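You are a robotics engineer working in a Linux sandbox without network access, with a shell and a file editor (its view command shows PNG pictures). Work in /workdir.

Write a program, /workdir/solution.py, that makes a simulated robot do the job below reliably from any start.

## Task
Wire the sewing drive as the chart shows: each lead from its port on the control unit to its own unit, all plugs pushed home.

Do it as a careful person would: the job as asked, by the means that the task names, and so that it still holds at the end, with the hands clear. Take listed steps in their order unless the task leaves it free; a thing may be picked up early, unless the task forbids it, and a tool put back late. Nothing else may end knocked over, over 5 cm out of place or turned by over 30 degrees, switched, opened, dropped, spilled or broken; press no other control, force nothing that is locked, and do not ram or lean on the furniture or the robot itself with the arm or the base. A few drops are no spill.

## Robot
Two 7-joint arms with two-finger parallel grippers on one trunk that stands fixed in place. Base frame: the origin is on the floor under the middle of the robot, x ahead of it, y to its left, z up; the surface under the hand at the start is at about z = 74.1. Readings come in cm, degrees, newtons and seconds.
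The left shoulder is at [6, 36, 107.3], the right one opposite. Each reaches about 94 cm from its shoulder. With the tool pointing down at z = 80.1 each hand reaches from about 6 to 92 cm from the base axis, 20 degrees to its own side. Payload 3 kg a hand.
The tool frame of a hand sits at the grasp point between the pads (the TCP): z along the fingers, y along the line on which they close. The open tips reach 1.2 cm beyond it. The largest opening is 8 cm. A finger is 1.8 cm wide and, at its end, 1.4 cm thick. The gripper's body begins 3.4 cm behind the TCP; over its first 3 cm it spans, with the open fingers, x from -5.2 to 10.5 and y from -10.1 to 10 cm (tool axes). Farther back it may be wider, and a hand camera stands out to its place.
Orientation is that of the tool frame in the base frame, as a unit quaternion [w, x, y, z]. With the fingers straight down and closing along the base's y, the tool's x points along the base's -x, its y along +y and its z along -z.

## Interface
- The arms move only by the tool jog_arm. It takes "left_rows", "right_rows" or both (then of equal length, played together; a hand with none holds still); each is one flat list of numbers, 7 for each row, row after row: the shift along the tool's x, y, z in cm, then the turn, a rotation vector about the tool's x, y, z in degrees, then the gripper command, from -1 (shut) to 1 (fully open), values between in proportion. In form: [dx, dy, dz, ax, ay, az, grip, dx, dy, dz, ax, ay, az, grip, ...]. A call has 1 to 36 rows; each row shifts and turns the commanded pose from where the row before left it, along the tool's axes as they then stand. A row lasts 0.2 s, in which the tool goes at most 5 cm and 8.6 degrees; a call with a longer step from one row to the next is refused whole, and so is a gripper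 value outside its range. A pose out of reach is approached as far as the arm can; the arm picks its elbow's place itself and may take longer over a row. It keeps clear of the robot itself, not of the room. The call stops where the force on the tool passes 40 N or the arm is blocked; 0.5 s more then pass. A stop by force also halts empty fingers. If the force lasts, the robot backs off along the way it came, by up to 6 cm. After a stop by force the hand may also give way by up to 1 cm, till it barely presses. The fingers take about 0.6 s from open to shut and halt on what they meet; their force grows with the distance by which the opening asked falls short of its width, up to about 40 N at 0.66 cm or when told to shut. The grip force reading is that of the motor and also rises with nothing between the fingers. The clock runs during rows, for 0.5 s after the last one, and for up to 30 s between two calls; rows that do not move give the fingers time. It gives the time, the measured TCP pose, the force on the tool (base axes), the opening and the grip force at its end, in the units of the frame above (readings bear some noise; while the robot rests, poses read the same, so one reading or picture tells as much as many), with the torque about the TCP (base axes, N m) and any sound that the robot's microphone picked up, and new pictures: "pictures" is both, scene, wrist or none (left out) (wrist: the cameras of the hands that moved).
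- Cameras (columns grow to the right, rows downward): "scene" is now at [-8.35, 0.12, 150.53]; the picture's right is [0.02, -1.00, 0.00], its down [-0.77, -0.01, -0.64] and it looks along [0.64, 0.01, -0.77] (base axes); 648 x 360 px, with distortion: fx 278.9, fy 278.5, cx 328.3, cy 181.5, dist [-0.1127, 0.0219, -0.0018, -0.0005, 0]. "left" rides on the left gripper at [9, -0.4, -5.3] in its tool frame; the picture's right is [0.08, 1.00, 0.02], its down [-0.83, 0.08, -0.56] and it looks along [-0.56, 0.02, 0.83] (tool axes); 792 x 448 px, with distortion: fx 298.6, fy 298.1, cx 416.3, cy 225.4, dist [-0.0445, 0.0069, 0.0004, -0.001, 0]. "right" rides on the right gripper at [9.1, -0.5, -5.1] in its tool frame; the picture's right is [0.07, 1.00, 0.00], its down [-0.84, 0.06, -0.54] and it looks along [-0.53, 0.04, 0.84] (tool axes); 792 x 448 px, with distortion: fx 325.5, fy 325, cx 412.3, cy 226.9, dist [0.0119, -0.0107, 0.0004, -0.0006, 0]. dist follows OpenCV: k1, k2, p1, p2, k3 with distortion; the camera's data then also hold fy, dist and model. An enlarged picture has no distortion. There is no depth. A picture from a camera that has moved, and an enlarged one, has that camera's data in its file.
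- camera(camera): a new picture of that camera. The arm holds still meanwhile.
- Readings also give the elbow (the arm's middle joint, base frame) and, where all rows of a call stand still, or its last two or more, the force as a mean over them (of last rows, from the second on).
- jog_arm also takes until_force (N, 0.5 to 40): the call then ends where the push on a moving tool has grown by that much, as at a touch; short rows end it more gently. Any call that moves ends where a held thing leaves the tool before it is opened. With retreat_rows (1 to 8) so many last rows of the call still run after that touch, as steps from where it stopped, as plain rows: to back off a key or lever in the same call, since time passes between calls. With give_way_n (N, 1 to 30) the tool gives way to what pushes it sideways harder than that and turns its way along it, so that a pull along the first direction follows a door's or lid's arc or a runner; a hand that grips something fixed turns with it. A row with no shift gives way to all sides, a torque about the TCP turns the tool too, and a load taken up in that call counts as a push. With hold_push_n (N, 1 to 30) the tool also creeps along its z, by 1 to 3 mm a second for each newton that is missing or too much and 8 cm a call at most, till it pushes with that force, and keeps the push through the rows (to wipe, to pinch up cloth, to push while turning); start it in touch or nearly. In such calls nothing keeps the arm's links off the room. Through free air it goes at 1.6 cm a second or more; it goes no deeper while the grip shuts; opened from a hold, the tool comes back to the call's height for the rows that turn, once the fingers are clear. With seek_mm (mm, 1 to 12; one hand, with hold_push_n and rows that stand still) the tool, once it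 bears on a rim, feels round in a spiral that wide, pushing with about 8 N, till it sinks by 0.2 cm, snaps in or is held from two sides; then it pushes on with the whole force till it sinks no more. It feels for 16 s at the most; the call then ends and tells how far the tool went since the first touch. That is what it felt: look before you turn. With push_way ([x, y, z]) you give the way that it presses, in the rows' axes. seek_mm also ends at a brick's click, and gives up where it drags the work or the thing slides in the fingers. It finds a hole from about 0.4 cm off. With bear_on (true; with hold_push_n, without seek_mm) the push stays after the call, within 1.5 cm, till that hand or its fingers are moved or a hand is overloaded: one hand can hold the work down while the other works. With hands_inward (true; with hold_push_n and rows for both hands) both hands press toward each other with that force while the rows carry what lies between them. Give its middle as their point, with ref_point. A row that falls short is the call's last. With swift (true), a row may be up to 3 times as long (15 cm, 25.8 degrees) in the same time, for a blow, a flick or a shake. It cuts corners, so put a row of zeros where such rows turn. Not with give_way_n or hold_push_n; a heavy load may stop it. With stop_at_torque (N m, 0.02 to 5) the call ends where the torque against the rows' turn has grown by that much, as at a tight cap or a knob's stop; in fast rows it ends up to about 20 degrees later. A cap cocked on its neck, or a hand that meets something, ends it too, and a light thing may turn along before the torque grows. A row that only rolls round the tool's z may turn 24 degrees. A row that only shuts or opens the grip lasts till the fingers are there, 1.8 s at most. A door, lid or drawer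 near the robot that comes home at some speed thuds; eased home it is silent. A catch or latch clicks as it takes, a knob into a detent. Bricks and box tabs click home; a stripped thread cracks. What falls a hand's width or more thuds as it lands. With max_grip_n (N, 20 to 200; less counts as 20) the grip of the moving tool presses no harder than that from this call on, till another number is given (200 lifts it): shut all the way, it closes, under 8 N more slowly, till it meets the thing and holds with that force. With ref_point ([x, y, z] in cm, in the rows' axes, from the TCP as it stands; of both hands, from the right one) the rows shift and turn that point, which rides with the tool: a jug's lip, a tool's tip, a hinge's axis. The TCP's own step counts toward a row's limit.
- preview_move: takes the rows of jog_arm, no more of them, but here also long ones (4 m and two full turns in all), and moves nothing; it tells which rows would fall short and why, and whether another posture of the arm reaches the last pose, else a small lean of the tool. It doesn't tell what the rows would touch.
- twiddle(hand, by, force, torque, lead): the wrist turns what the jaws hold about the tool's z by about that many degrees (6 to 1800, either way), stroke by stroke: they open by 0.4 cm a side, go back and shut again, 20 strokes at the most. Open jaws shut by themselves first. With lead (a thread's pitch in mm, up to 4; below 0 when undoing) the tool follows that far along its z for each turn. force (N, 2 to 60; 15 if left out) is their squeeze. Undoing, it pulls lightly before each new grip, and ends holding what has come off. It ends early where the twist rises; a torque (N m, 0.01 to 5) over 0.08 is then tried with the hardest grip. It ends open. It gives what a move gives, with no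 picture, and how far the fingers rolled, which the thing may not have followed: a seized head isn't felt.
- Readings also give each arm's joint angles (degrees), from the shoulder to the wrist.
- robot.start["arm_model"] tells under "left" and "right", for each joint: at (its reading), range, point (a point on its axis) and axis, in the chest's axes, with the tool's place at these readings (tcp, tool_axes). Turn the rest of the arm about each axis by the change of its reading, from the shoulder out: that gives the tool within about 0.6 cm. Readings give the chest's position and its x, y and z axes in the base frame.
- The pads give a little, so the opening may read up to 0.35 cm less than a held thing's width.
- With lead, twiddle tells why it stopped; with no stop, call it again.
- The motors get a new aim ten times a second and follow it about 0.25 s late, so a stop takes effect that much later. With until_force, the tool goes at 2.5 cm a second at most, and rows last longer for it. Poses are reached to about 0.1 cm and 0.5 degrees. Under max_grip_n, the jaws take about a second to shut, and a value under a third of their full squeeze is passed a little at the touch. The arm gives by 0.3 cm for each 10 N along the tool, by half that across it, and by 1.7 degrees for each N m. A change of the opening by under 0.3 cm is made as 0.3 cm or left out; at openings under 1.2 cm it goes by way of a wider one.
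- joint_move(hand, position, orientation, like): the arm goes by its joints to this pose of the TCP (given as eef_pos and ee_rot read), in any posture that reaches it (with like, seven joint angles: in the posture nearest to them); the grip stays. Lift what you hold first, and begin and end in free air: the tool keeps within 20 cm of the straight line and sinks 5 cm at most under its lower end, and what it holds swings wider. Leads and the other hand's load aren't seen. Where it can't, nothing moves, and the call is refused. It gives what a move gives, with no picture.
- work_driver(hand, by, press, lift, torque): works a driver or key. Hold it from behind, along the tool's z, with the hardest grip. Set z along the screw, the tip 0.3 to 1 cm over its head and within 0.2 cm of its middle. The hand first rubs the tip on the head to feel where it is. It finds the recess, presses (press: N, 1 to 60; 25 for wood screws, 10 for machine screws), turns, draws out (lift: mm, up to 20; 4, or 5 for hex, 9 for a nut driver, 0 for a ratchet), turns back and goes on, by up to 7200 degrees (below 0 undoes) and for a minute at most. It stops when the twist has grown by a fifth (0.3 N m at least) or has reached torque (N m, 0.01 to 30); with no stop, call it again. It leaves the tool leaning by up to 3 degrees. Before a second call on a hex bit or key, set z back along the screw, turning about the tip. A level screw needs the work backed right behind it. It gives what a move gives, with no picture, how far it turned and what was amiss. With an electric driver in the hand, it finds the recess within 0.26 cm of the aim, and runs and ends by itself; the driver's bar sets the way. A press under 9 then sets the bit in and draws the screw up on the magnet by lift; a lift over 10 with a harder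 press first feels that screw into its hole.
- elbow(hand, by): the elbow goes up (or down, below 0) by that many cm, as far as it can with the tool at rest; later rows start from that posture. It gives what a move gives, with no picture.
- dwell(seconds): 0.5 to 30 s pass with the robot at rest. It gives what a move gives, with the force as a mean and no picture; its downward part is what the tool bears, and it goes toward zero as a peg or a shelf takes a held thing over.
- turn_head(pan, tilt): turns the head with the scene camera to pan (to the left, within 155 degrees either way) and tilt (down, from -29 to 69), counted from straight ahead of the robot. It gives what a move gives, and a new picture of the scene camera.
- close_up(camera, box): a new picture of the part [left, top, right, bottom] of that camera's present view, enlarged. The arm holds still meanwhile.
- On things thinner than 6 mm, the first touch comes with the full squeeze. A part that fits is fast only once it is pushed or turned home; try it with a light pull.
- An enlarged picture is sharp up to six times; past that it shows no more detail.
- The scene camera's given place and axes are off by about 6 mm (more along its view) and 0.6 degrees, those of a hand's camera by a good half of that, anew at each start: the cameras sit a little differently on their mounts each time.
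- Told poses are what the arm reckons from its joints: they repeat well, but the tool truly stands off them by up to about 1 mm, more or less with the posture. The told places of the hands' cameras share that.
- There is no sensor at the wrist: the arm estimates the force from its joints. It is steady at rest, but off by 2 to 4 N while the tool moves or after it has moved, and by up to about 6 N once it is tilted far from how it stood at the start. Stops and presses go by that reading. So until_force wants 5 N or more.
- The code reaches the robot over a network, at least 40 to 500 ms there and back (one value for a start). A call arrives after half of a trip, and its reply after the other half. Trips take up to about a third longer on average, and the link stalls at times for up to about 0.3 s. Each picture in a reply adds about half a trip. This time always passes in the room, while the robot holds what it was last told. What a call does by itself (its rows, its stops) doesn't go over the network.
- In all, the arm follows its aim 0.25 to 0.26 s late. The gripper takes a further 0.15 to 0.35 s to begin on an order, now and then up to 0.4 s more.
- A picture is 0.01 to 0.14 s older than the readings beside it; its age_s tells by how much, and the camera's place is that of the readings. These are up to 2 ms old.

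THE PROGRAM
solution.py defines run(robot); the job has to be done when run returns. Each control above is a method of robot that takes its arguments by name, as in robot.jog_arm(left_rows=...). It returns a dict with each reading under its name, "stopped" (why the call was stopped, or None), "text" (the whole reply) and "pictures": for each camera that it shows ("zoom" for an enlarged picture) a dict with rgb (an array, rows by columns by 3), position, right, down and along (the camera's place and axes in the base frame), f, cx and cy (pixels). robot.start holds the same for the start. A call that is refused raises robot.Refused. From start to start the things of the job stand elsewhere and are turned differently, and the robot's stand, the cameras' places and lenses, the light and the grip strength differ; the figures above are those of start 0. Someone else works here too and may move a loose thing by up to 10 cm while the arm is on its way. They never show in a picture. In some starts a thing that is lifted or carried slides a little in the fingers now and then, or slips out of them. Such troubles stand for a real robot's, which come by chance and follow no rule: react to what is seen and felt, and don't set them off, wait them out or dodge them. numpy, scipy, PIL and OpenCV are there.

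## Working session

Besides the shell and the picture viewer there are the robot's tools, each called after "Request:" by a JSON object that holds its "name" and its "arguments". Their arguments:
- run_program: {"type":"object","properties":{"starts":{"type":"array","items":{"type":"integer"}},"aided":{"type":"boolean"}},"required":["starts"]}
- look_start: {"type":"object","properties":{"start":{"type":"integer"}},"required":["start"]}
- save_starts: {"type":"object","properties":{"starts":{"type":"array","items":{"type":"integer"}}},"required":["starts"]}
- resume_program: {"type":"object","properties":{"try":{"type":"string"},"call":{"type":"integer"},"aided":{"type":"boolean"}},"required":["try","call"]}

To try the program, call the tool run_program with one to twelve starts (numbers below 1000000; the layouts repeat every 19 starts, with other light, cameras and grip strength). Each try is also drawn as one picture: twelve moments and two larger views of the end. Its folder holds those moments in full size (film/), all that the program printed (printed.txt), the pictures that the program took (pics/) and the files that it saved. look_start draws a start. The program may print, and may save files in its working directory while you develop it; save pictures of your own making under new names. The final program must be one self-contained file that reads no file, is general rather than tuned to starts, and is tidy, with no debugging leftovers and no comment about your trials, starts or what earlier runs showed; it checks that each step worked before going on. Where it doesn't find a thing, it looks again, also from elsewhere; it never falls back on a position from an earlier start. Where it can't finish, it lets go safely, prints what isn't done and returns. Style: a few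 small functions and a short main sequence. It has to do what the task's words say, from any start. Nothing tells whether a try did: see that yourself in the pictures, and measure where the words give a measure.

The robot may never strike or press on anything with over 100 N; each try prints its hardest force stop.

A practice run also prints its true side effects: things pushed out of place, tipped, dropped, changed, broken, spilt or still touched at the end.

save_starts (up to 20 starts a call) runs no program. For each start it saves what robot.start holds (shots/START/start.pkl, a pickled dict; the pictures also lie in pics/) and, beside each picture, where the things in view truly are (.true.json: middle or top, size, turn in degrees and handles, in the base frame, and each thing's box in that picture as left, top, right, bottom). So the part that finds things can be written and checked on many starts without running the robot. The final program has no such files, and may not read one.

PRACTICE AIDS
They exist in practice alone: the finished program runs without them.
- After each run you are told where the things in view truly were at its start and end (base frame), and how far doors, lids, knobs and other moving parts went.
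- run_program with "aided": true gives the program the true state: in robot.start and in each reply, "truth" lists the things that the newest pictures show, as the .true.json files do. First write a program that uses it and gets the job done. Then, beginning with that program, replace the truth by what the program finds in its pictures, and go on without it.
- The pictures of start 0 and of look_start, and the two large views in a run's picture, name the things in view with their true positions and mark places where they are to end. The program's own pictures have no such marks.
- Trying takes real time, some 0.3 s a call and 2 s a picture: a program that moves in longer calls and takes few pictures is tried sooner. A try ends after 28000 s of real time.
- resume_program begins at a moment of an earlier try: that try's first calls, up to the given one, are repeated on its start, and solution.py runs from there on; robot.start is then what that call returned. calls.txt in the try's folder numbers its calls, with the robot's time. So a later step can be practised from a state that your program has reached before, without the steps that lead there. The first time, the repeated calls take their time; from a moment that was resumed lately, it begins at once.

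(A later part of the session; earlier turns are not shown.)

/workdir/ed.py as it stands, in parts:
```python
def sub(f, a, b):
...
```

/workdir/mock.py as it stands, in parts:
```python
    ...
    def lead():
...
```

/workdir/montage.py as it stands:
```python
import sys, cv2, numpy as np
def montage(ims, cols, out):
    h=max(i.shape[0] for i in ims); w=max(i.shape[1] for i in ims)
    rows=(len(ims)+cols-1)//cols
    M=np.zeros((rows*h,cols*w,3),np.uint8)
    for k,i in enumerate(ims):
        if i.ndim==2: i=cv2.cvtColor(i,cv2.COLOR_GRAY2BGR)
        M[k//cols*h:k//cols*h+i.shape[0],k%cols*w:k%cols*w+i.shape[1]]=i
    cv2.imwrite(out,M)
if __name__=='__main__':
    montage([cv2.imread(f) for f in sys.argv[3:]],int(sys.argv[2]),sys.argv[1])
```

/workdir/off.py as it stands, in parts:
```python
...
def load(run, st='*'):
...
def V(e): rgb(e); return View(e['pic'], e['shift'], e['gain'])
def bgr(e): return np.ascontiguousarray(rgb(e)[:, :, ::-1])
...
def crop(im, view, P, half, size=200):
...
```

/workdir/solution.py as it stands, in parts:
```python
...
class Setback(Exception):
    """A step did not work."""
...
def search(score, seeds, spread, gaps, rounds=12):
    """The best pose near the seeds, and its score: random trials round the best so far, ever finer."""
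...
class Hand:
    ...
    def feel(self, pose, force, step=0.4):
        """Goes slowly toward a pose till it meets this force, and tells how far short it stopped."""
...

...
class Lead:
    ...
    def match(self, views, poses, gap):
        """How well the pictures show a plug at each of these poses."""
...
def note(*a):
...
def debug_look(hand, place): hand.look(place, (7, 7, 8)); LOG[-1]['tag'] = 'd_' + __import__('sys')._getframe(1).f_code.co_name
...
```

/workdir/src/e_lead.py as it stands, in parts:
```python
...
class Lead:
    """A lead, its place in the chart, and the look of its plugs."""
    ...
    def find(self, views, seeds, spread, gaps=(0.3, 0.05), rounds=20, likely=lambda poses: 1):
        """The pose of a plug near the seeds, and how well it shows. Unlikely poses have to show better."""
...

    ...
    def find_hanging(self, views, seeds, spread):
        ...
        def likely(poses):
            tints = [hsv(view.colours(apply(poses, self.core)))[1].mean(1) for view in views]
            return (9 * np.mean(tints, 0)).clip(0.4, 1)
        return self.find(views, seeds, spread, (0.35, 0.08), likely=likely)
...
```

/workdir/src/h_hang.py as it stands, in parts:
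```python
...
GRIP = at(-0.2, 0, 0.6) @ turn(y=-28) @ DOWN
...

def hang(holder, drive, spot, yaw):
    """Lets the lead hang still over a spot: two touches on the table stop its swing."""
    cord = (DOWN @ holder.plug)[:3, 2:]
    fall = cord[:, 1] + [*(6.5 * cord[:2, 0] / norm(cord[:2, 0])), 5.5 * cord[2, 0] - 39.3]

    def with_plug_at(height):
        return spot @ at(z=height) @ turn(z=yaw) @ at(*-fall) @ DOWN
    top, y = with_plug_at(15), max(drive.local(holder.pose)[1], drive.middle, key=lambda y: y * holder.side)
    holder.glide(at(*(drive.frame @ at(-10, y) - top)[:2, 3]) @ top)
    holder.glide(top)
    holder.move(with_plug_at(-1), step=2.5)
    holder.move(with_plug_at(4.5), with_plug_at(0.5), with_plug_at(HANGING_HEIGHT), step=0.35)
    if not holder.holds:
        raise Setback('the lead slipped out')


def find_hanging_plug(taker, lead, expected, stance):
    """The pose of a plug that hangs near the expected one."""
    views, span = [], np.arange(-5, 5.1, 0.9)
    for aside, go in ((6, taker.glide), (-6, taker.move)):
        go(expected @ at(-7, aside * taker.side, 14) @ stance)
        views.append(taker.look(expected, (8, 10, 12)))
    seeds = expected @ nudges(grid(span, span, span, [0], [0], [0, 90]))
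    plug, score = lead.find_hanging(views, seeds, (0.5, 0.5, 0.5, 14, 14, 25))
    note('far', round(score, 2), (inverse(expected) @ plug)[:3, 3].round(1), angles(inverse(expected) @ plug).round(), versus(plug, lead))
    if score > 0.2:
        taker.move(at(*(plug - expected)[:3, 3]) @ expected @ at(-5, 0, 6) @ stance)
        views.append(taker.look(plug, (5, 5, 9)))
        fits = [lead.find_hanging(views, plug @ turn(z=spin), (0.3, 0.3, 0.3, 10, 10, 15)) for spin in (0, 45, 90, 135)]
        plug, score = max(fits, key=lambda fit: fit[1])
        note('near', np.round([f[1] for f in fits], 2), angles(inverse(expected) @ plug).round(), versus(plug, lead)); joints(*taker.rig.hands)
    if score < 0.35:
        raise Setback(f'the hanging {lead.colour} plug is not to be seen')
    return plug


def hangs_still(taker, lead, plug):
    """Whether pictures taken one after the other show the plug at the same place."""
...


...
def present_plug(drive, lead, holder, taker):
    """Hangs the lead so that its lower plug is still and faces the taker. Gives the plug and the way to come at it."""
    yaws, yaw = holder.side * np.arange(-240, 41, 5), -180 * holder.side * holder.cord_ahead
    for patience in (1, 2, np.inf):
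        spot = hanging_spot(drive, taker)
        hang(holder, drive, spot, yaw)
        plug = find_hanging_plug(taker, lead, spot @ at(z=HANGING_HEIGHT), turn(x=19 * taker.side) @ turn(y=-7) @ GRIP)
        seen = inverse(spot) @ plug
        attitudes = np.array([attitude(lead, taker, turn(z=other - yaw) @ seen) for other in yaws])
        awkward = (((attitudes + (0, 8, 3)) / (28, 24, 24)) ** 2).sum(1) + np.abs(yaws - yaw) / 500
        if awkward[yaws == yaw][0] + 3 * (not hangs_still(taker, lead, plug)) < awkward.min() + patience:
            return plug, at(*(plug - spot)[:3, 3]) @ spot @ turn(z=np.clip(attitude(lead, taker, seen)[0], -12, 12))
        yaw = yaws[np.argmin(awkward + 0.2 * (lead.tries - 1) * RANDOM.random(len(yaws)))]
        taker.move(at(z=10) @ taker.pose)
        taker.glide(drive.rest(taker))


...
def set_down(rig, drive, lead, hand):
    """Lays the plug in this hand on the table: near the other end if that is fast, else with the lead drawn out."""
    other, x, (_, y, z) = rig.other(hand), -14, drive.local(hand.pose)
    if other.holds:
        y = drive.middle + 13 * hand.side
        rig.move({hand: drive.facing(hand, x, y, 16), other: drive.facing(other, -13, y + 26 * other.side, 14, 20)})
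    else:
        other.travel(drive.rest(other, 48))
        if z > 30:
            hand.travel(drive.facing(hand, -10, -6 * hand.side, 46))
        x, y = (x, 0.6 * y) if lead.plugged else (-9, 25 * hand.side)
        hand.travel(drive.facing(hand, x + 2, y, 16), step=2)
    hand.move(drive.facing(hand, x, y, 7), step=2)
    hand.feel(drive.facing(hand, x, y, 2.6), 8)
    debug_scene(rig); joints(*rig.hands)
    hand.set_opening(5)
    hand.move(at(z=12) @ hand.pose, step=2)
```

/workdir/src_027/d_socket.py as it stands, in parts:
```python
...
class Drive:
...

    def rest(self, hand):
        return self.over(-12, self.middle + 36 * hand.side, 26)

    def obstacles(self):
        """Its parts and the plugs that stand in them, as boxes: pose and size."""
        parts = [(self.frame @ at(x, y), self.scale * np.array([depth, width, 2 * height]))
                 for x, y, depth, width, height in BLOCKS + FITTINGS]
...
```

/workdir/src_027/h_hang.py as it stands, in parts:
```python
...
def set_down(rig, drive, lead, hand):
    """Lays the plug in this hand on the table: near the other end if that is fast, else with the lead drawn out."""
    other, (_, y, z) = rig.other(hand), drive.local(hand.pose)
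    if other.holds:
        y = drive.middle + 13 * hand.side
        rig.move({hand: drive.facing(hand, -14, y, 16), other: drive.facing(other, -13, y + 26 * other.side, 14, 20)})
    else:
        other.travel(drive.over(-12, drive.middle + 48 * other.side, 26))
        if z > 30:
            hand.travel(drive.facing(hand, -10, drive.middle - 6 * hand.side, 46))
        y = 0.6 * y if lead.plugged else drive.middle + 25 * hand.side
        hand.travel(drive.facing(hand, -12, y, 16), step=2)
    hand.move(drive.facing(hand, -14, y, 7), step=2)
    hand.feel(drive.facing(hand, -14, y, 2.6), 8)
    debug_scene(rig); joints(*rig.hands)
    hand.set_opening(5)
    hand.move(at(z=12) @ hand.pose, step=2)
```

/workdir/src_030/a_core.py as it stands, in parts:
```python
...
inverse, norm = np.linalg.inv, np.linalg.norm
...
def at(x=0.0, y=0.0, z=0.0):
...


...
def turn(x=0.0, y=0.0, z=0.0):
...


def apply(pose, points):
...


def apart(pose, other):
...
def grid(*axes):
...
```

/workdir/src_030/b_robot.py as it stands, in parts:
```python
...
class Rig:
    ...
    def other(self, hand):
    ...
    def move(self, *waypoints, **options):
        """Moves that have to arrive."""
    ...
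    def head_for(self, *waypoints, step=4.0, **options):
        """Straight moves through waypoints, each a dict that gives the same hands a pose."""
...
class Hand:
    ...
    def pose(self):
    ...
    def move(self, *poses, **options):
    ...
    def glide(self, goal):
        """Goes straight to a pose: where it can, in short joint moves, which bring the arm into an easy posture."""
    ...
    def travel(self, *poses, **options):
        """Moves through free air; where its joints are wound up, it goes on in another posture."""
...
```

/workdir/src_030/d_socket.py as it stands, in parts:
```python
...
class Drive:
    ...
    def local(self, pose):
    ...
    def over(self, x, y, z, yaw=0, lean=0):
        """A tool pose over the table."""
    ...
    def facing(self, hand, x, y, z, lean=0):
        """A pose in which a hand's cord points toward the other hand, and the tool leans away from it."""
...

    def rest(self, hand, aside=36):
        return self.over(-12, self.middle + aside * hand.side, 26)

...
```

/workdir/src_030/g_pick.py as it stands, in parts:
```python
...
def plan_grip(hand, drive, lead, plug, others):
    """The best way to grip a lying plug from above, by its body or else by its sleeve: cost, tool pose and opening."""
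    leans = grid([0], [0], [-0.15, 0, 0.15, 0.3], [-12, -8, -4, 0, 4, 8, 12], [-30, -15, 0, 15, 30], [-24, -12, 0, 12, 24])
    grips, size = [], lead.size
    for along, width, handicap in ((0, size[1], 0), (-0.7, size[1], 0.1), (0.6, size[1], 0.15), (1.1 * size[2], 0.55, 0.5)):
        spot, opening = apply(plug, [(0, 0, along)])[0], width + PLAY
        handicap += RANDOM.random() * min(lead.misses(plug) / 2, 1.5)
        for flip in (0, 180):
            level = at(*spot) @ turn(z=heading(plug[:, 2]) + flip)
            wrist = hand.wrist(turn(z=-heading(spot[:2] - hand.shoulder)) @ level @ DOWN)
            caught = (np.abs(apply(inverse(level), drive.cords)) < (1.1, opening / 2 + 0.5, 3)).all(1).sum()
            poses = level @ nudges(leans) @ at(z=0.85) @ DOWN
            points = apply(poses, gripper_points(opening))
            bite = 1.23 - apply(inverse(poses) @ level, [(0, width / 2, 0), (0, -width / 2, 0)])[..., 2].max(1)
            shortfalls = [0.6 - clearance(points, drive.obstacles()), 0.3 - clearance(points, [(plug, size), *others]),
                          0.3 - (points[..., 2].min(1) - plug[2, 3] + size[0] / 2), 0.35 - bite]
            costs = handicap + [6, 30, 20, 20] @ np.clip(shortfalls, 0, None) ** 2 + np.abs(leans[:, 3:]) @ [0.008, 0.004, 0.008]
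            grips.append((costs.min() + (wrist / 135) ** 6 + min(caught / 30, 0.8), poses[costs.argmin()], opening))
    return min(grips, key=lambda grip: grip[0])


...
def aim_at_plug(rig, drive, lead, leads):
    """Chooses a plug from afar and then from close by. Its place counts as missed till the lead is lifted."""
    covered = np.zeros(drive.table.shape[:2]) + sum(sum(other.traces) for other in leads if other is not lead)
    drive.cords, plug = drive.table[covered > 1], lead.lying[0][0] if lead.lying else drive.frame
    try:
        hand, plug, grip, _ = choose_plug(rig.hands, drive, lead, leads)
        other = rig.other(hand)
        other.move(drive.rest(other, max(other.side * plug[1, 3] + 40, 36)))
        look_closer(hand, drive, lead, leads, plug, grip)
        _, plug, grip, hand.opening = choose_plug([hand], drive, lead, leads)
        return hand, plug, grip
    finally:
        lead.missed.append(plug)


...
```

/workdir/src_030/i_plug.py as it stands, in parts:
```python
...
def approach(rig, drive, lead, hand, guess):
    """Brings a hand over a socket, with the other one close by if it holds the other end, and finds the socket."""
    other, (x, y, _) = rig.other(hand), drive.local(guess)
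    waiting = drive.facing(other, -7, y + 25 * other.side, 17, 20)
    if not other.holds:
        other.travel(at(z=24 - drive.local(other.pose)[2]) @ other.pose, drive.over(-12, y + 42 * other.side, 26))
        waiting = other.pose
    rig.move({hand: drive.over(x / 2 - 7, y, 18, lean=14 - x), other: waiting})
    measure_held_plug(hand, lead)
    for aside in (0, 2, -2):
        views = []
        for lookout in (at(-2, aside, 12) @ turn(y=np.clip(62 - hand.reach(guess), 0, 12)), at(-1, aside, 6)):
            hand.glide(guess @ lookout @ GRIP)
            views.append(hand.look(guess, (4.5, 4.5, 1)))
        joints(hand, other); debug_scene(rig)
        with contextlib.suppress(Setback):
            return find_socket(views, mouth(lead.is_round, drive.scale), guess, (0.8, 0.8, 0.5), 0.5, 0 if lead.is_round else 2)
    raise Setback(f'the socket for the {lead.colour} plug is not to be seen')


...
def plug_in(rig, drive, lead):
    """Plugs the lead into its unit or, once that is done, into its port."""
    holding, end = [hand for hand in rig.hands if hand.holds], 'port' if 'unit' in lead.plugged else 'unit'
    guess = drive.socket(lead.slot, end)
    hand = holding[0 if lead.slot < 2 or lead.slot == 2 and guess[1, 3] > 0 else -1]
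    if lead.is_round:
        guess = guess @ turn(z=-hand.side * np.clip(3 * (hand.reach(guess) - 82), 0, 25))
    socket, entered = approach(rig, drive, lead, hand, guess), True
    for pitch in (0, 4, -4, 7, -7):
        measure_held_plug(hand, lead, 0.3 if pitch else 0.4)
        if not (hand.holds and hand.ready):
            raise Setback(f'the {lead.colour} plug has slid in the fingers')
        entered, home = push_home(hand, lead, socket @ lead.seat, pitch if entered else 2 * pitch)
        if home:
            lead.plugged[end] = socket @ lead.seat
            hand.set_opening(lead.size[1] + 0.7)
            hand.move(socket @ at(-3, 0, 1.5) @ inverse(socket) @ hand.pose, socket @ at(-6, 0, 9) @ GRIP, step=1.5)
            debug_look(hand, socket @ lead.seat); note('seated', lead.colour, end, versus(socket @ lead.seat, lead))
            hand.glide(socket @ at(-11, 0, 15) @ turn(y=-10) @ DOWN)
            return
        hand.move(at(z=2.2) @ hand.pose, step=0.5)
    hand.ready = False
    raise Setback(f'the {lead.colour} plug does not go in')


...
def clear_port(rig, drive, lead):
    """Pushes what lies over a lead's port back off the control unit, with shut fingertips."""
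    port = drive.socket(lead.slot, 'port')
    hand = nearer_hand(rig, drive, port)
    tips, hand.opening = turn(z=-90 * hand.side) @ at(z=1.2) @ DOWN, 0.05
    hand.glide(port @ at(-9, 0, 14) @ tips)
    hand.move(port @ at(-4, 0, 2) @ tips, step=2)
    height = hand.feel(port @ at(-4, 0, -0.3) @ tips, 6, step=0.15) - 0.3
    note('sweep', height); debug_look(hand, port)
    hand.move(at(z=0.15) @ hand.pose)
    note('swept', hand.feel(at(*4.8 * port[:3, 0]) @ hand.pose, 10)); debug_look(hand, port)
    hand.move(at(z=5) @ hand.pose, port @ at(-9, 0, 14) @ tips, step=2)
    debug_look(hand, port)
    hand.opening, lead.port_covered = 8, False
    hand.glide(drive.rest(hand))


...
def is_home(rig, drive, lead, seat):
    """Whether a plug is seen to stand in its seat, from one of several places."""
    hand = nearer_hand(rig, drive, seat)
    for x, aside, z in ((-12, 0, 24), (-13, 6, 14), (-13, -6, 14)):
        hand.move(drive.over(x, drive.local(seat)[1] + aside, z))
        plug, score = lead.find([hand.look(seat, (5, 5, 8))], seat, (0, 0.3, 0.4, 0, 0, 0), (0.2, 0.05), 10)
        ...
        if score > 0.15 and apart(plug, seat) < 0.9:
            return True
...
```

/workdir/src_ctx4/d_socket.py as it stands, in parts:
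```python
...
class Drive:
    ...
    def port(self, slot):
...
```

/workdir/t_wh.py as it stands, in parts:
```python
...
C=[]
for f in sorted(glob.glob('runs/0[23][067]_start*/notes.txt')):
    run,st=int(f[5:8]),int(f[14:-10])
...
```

View /workdir/v/a.png

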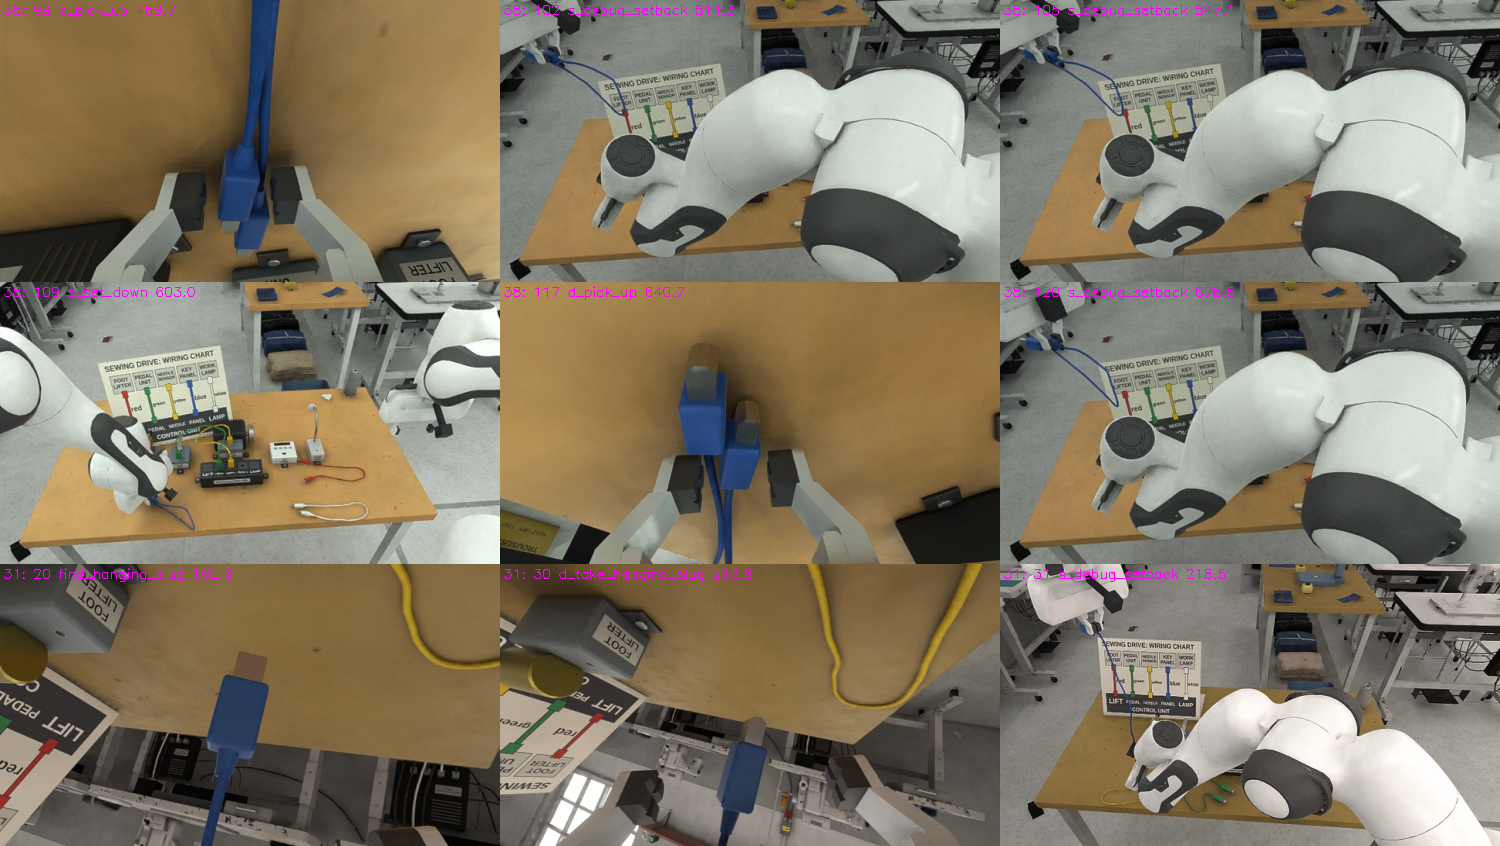

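```bash
cd /workdir && python - <<'E'
from ed import sub
sub('src/e_lead.py',"(9 * np.mean(tints, 0)).clip(0.4, 1)","(10 * np.mean(tints, 0)).clip(0.45, 1)")
sub('src/h_hang.py',"if score < 0.35:","if score < 0.28:")
sub('src/d_socket.py',"""    def rest(self, hand, aside=36):
        return self.over(-12, self.middle + aside * hand.side, 26)""",'''    def rest(self, hand):
        return self.over(-12, self.middle + 36 * hand.side, 26)

    def clear_of(self, hand, pose, least=36):
        """A pose on a hand's own side that leaves the other hand room to be at this pose."""
        return self.over(-12, self.middle + max(hand.side * pose[1, 3] + 42, least) * hand.side, 26)''')
sub('src/g_pick.py',"""        other = rig.other(hand)
        other.move(drive.rest(other, max(other.side * plug[1, 3] + 40, 36)))
""","""        rig.other(hand).move(drive.clear_of(rig.other(hand), plug))
""")
sub('src/h_hang.py',"""    taker.glide(drive.rest(taker))
    plug, facing""","""    taker.glide(drive.clear_of(taker, holder.pose))
    plug, facing""")
sub('src/h_hang.py',"other.travel(drive.rest(other, 48))","other.travel(drive.clear_of(other, hand.pose, 48))")
sub('src/h_hang.py',"drive.facing(hand, -10, -6 * hand.side, 46)","drive.facing(hand, -10, drive.middle - 6 * hand.side, 46)")
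sub('src/h_hang.py',"(-9, 25 * hand.side)","(-9, hand.side * (25 + max(hand.side * drive.middle, 0)))")
sub('src/i_plug.py',"drive.over(-12, y + 42 * other.side, 26))","drive.clear_of(other, guess, 20))")
sub('src/i_plug.py',"""            hand.move(socket @ at(-3, 0, 1.5) @ inverse(socket) @ hand.pose, socket @ at(-6, 0, 9) @ GRIP, step=1.5)
""","""            rig.head_for({hand: socket @ at(-3, 0, 1.5) @ inverse(socket) @ hand.pose @ turn(y=4)},
                         {hand: socket @ at(-6, 0, 9) @ turn(y=6) @ GRIP}, step=1.5)
""")
sub('src/h_hang.py',"for patience in (1, 2, np.inf):","for patience in (1, 1.5, 2, np.inf):")
sub('src/h_hang.py',"""        seen = inverse(spot) @ plug
""","""        seen, still = inverse(spot) @ plug, hangs_still(taker, lead, plug)
""")
sub('src/h_hang.py',"3 * (not hangs_still(taker, lead, plug))","3 * (not still)")
sub('src/h_hang.py',"""        yaw = yaws[np.argmin(""","""        if still:
            yaw = yaws[np.argmin(""")
sub('src/g_pick.py',"""    grips, size = [], lead.size
""","""    grips, size = [], lead.size
    other_end = np.reshape([apply(pose, grid([0], [0], range(9))) for pose, _ in lead.lying if pose is not plug], (-1, 3))
""")
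sub('src/g_pick.py',"""            caught = (np.abs(apply(inverse(level), drive.cords)) < (1.1, opening / 2 + 0.5, 3)).all(1).sum()
""","""            caught, looped = ((np.abs(apply(inverse(level), cords)) < (1.1, opening / 2 + 0.5, 3)).all(1).sum()
                              for cords in (drive.cords, other_end))
""")
sub('src/g_pick.py',"""            grips.append((costs.min() + (wrist / 135) ** 6 + min(caught / 30, 0.8), poses[costs.argmin()], opening))
""","""            costs += (wrist / 135) ** 6 + min(caught / 30, 0.8) + min(looped, 1.5)
            grips.append((costs.min(), poses[costs.argmin()], opening))
""")
E
grep -A7 "LEAD blue" runs/030_start38/notes.txt | grep choice | cut -c1-120; grep -A7 "LEAD blue" runs/030_start31/notes.txt | grep choice | cut -c1-120; ./mk.sh; sh k2.sh | grep "^[s0-9]"; python sh2.py 3 30:28:d_clear_port
```

```text
 447.4 choice [56.75 15.91 74.96] 0.51 cost 0.0 2.9 -0.0 #96 true [-0.17  0.15 -0.11] tilt 93/96 yaw 85
 447.4 choice [59.94 15.62 74.89] 0.36 cost 0.96 2.9 -1.0 #96 true [-0.03  0.17 -0.39] tilt 118/96 yaw -85
 460.9 choice [56.52 15.82 75.16] 0.55 cost 0.1 2.9 -0.1 #98 true [ 0.02 -0.09 -0.3 ] tilt 97/96 yaw -7
 460.9 choice [59.43 15.94 75.15] 0.54 cost 0.37 2.9 -0.8 #98 true [-0.05 -0.09 -0.25] tilt 99/96 yaw 4
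 617.7 choice [56.23 25.23 74.93] 0.37 cost 0.0 2.9 -0.2 #114 true [ 0.08 -0.44 -0.82] tilt 106/90 yaw 81
 633.2 choice [56.2  24.31 75.15] 0.53 cost 0.37 2.9 0.6 #116 true [ 0.07 -0.15 -0.07] tilt 88/90 yaw 8
 633.2 choice [56.65 26.65 75.17] 0.44 cost 1.33 2.9 -0.6 #116 true [-0.04 -0.01 -0.57] tilt 94/99 yaw -41
  23.8 choice [63.1  22.99 74.74] 0.51 cost 0.58 1.8 3.2 #8 true [-0.02  0.11 -0.26] tilt 89/90 yaw -3
  23.8 choice [64.8  21.86 74.78] 0.44 cost 1.53 1.8 3.1 #8 true [ 0.05  0.05 -0.32] tilt 97/90 yaw 6
  50.3 choice [64.74 21.82 74.75] 0.53 cost 0.7 1.8 3.2 #10 true [-0.05  0.04 -0.26] tilt 90/90 yaw 0
  50.3 choice [63.07 23.01 74.74] 0.49 cost 0.68 1.8 3.2 #10 true [-0.06  0.05 -0.26] tilt 91/90 yaw -1
stuck 1 of 50
1 find_hanging_plug+4<present_plug+6 4 (65, 52, -4, 0, 'left') ('left', [-18, -49, 13, 174, 21, 44, -37]) x: [52]
stuck 4 of 50
1 take_hanging_plug+20 4 (2, 70, -11, 1, 'left') ('left', [7, 51, -4, 31, 3, 98, -86]) x: [70]
1 push_home+3<plug_in+12 6 (14, 49, -9, 4, 'right') ('right', [2, 24, -4, 160, 3, -33, 3]) x: [49]
1  6 (27, 49, -10, 3, 'right') ('right', [161, -42, -147, 163, -4, -33, -51]) x: [49]
1 find_hanging_plug+4<present_plug+6 4 (49, 49, -2, 1, 'right') ('right', [-19, -50, 11, 174, 17, 47, -35]) x: [49]
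```

View /workdir/v/a.png

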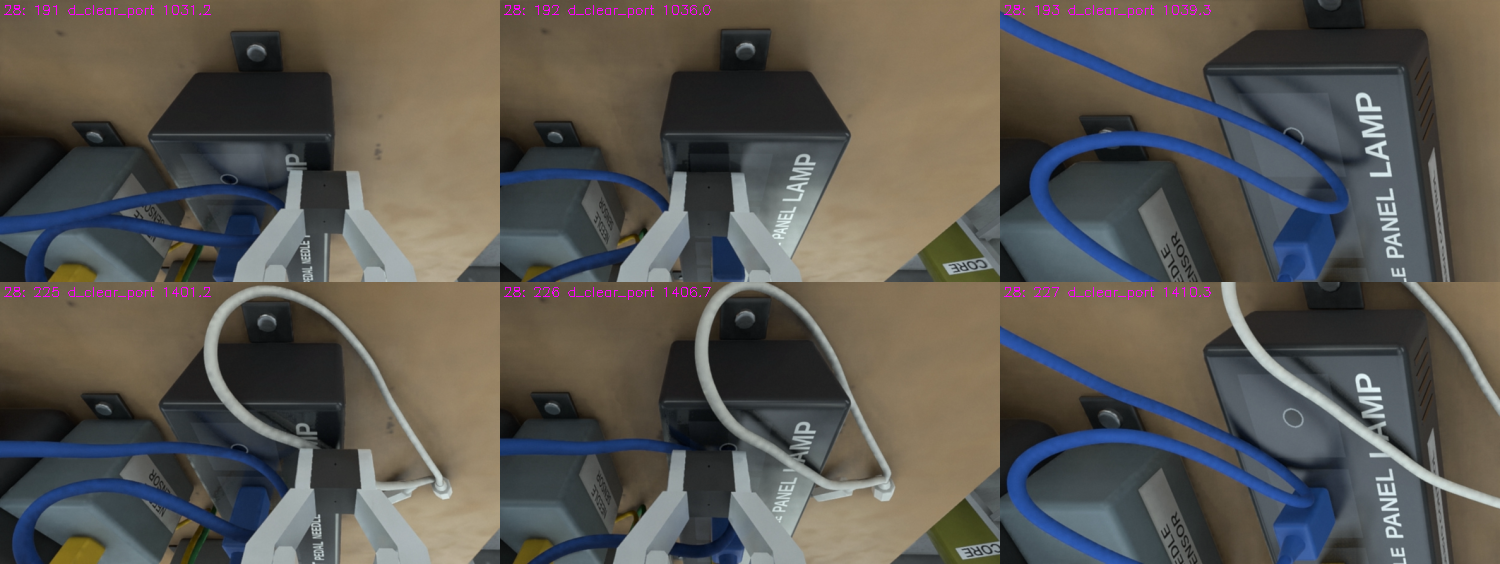

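```bash
cd /workdir && python - <<'E'
from ed import sub
sub('src/h_hang.py',"""        hang(holder, drive, spot, yaw)
""","""        hang(holder, drive, spot, yaw)
        taker.move(drive.rest(taker))
""")
sub('src/i_plug.py',"""    raise Setback(f'the socket for the {lead.colour} plug is not to be seen')
""","""    if 'unit' not in lead.plugged:
        raise Setback(f'the socket for the {lead.colour} plug is not to be seen')
    return guess  # A cord hides the port, but the ports have been measured while they were bare.
""")
sub('src/i_plug.py',"""    hand.ready = False
    raise""","""    hand.ready, lead.port_covered = False, end == 'port'
    raise""")
sub('src/i_plug.py',"""    height = hand.feel(port @ at(-4, 0, -0.3) @ tips, 6, step=0.15) - 0.3
    note('sweep', height); debug_look(hand, port)
    hand.move(at(z=0.15) @ hand.pose)
    note('swept', hand.feel(at(*4.8 * port[:3, 0]) @ hand.pose, 10)); debug_look(hand, port)
""","""    hand.feel(port @ at(-4, 0, -0.3) @ tips, 6, step=0.15)
    note('sweep')
    hand.move(at(z=0.15) @ hand.pose)
    hand.feel(at(*4.8 * port[:3, 0]) @ hand.pose, 10)
""")
E
./mk.sh; python kmock.py show 65 0 | head -1 | cut -c1-200;  python kmock.py show 49 0 | head -1| cut -c1-200
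cat > final.py <<'E'
import re,glob
src=''.join(open(f).read() for f in sorted(glob.glob('/workdir/src/[a-y]_*.py')))
out=[l for l in src.split('\n') if not re.match(r'\s*(note|joints|debug_\w+)\(',l)]
text='\n'.join(out)
assert not re.search(r'\b(note|versus|debug_\w+)\(|[^_.\w]joints\(',text)
compile(text,'s','exec'); open('/workdir/solution.py','w').write(text); print(len(out),'lines, longest',max(map(len,out)))
E
python final.py; ./mk.sh
for s in 34 20 23 33; do echo $s $(awk '/LEAD/{printf "%s %s ", $1,$3} / far /{printf "h"} / push /{printf "p"} /seated/{printf "S "} / home /{printf "%s ", $4}' runs/030_start$s/notes.txt); done; tail -qn1 runs/030_start*/notes.txt
```

```text
((65, 52, -4, 0, 'left'), None)
((49, 49, -2, 1, 'right'), None)
1114 lines, longest 136
34 19.7 yellow hhhpS pS 273.0 white hhpS pS 491.6 green hhhpS pS 738.0 blue hhpS pS 949.8 red hhpS pS 0.5 0.47 0.42 0.43 0.48 0.41 0.6 0.61 0.2 0.62
20 20.1 yellow hhpS pS 241.2 green hhhpS pS 495.1 blue hhhhppS pS 822.3 red hhpS pS 1047.3 white hhpS pS 0.48 0.52 0.47 0.45 0.55 0.46 0.6 0.63 0.18 0.24 0.57
23 20.2 yellow hhhpS pS 271.7 green hhhpS pS 504.7 blue hhpS pS 708.2 white hhphpS 925.6 red hhpS pS 0.5 0.39 0.43 0.42 0.54 0.41 0.56 0.61 0.2 0.64
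33 19.0 yellow hhpS pS 235.4 red hhpS pS 444.7 green hhhpS pS 682.4 blue hhphpS 892.0 white 1003.6 white hhhpS pS 0.48 0.48 0.45 0.42 0.58 0.44 0.63 0.41 0.22 0.64
1413.7 real 3556 cpu 208
1221.3 real 3369 cpu 220
1442.7 real 3807 cpu 225
2057.5 real 4729 cpu 267
2198.1 real 4815 cpu 273
1789.9 real 4149 cpu 233
1308.4 real 3682 cpu 241
1256.1 real 3450 cpu 194
2063.1 real 4782 cpu 245
1386.4 real 3733 cpu 232
```

```bash
cd /workdir && cat > t_home.py <<'E'
from off import *
ims=[]
for f in sorted(glob.glob('runs/0[23][067]_start*/notes.txt')):
    run,st=int(f[5:8]),int(f[14:-10])
    if run<26: continue
    N=open(f).read().split('\n'); L=load(run,st); k=float([l for l in N if "['red'" in l][0].split(']')[1].split()[0])
    S=[e for e in L if e['tag']=='is_home' and e['colour']=='white']
    if not S: continue
    seat=S[0]['place']; S=[e for e in S if apart(e['place'],seat)<1]+[e for e in L if e['tag']=='survey' and e['cam']=='right'][:2]; lead=Lead('white',4,k); o=[]
    for e in S:
        v=V(e); p,s=lead.find([v],seat,(0,.3,.4,0,0,0),(.2,.05),10,lambda P:1-.2*np.tanh(norm((P-seat)[:,:3,3],axis=1)))
        o.append(f"{e['tag'][0]} {s:.2f} {apart(p,seat):.1f}")
        if e['tag']=='is_home': ims.append(crop(bgr(e),v,seat[:3,3],5,200))
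    print(st,*o,sep=' | ')
montage(ims,7,'v/a.png')
E
python t_home.py
```

```text
17 | i 0.19 0.2 | s 0.13 1.6 | s 0.12 0.8
3 | i 0.19 1.6 | i 0.30 0.1 | s 0.10 0.4 | s 0.11 0.4
10 | i 0.22 0.2 | s 0.11 0.9 | s 0.10 0.4
11 | i 0.16 1.7 | i 0.25 0.1 | s 0.09 1.7 | s 0.12 0.6
2 | i 0.18 0.1 | s 0.12 1.7 | s 0.14 0.6
20 | i 0.16 1.6 | i 0.26 0.1 | s 0.08 0.4 | s 0.08 0.5
23 | i 0.18 0.0 | s 0.14 0.8 | s 0.14 0.7
24 | i 0.23 1.9 | i 0.17 0.1 | i 0.24 0.1 | s 0.15 0.7 | s 0.15 0.6
31 | i 0.17 1.5 | i 0.34 0.1 | s 0.11 1.6 | s 0.14 0.7
33 | i 0.20 0.1 | s 0.12 0.7 | s 0.14 0.6
34 | i 0.17 0.1 | s 0.13 0.7 | s 0.14 0.7
35 | i 0.15 0.2 | i 0.27 0.2 | s 0.10 0.5 | s 0.09 0.6
38 | i 0.19 0.2 | s 0.12 1.6 | s 0.10 0.6
```

View /workdir/v/a.png

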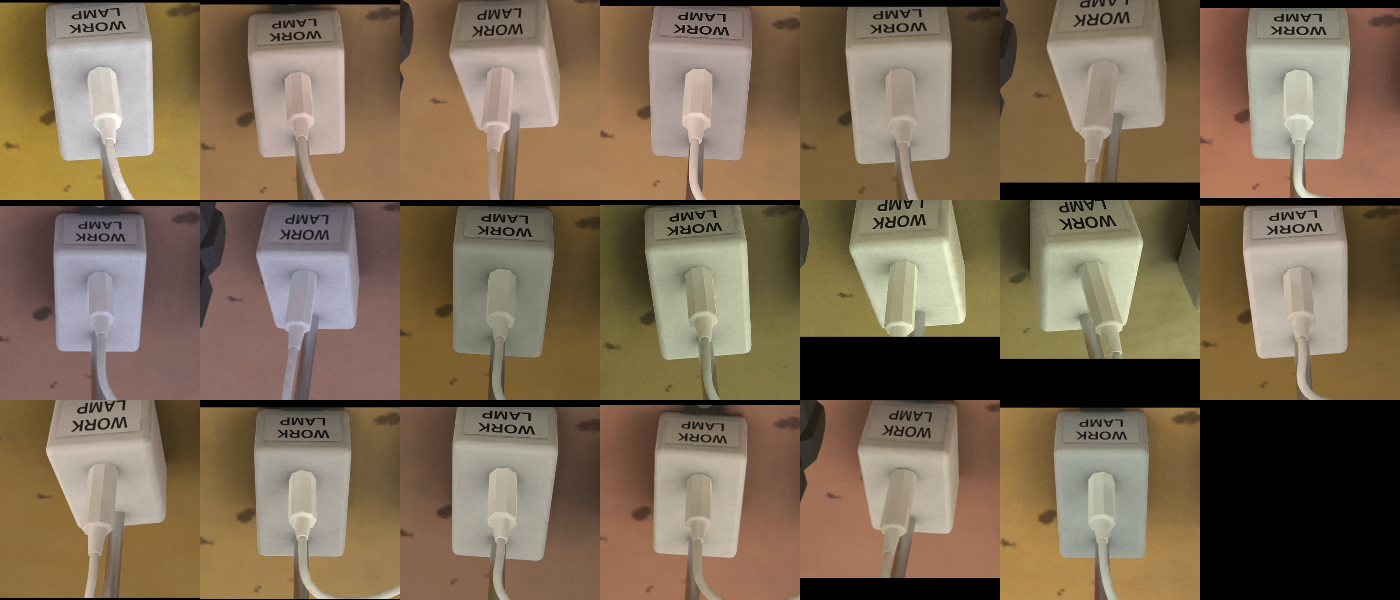

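```bash
cd /workdir && python - <<'E'
from ed import sub
sub('src/i_plug.py',"drive.local(seat)[1] + aside, z))","drive.local(seat)[1] + aside, z, lean=abs(aside)))")
E
./mk.sh; rm -rf src_031; cp -r src src_031; timeout 200 python -W ignore mock.py 0.2 3 | tail -3 | cut -c1-200; for s in 5 7 11 37; do python kmock.py show $s 1 | cut -c1-100; done
```

```text
1 1368 23 [] 
2 1412 21 [] 
never called: ['shows_cord_on_port', 'gaps_in', 'blobs', 'lying_plugs', 'upright_bars', 'read_chart', 'on_chart', 'save_log', 'save_log']
((5, 66, 4, 4, 'right'), None)
is_home+4 right [17, 11, 16, 118, -4, 51, 34]
((7, 70, -3, 3, 'right'), None)
is_home+4 right [16, 15, 14, 113, -4, 53, 36]
((11, 49, -5, 0, 'right'), None)
is_home+4 left [15, -10, 31, 143, 7, 46, 38]
((37, 49, 0, 3, 'left'), None)
is_home+4 right [15, -11, 30, 146, 8, 44, 37]
```

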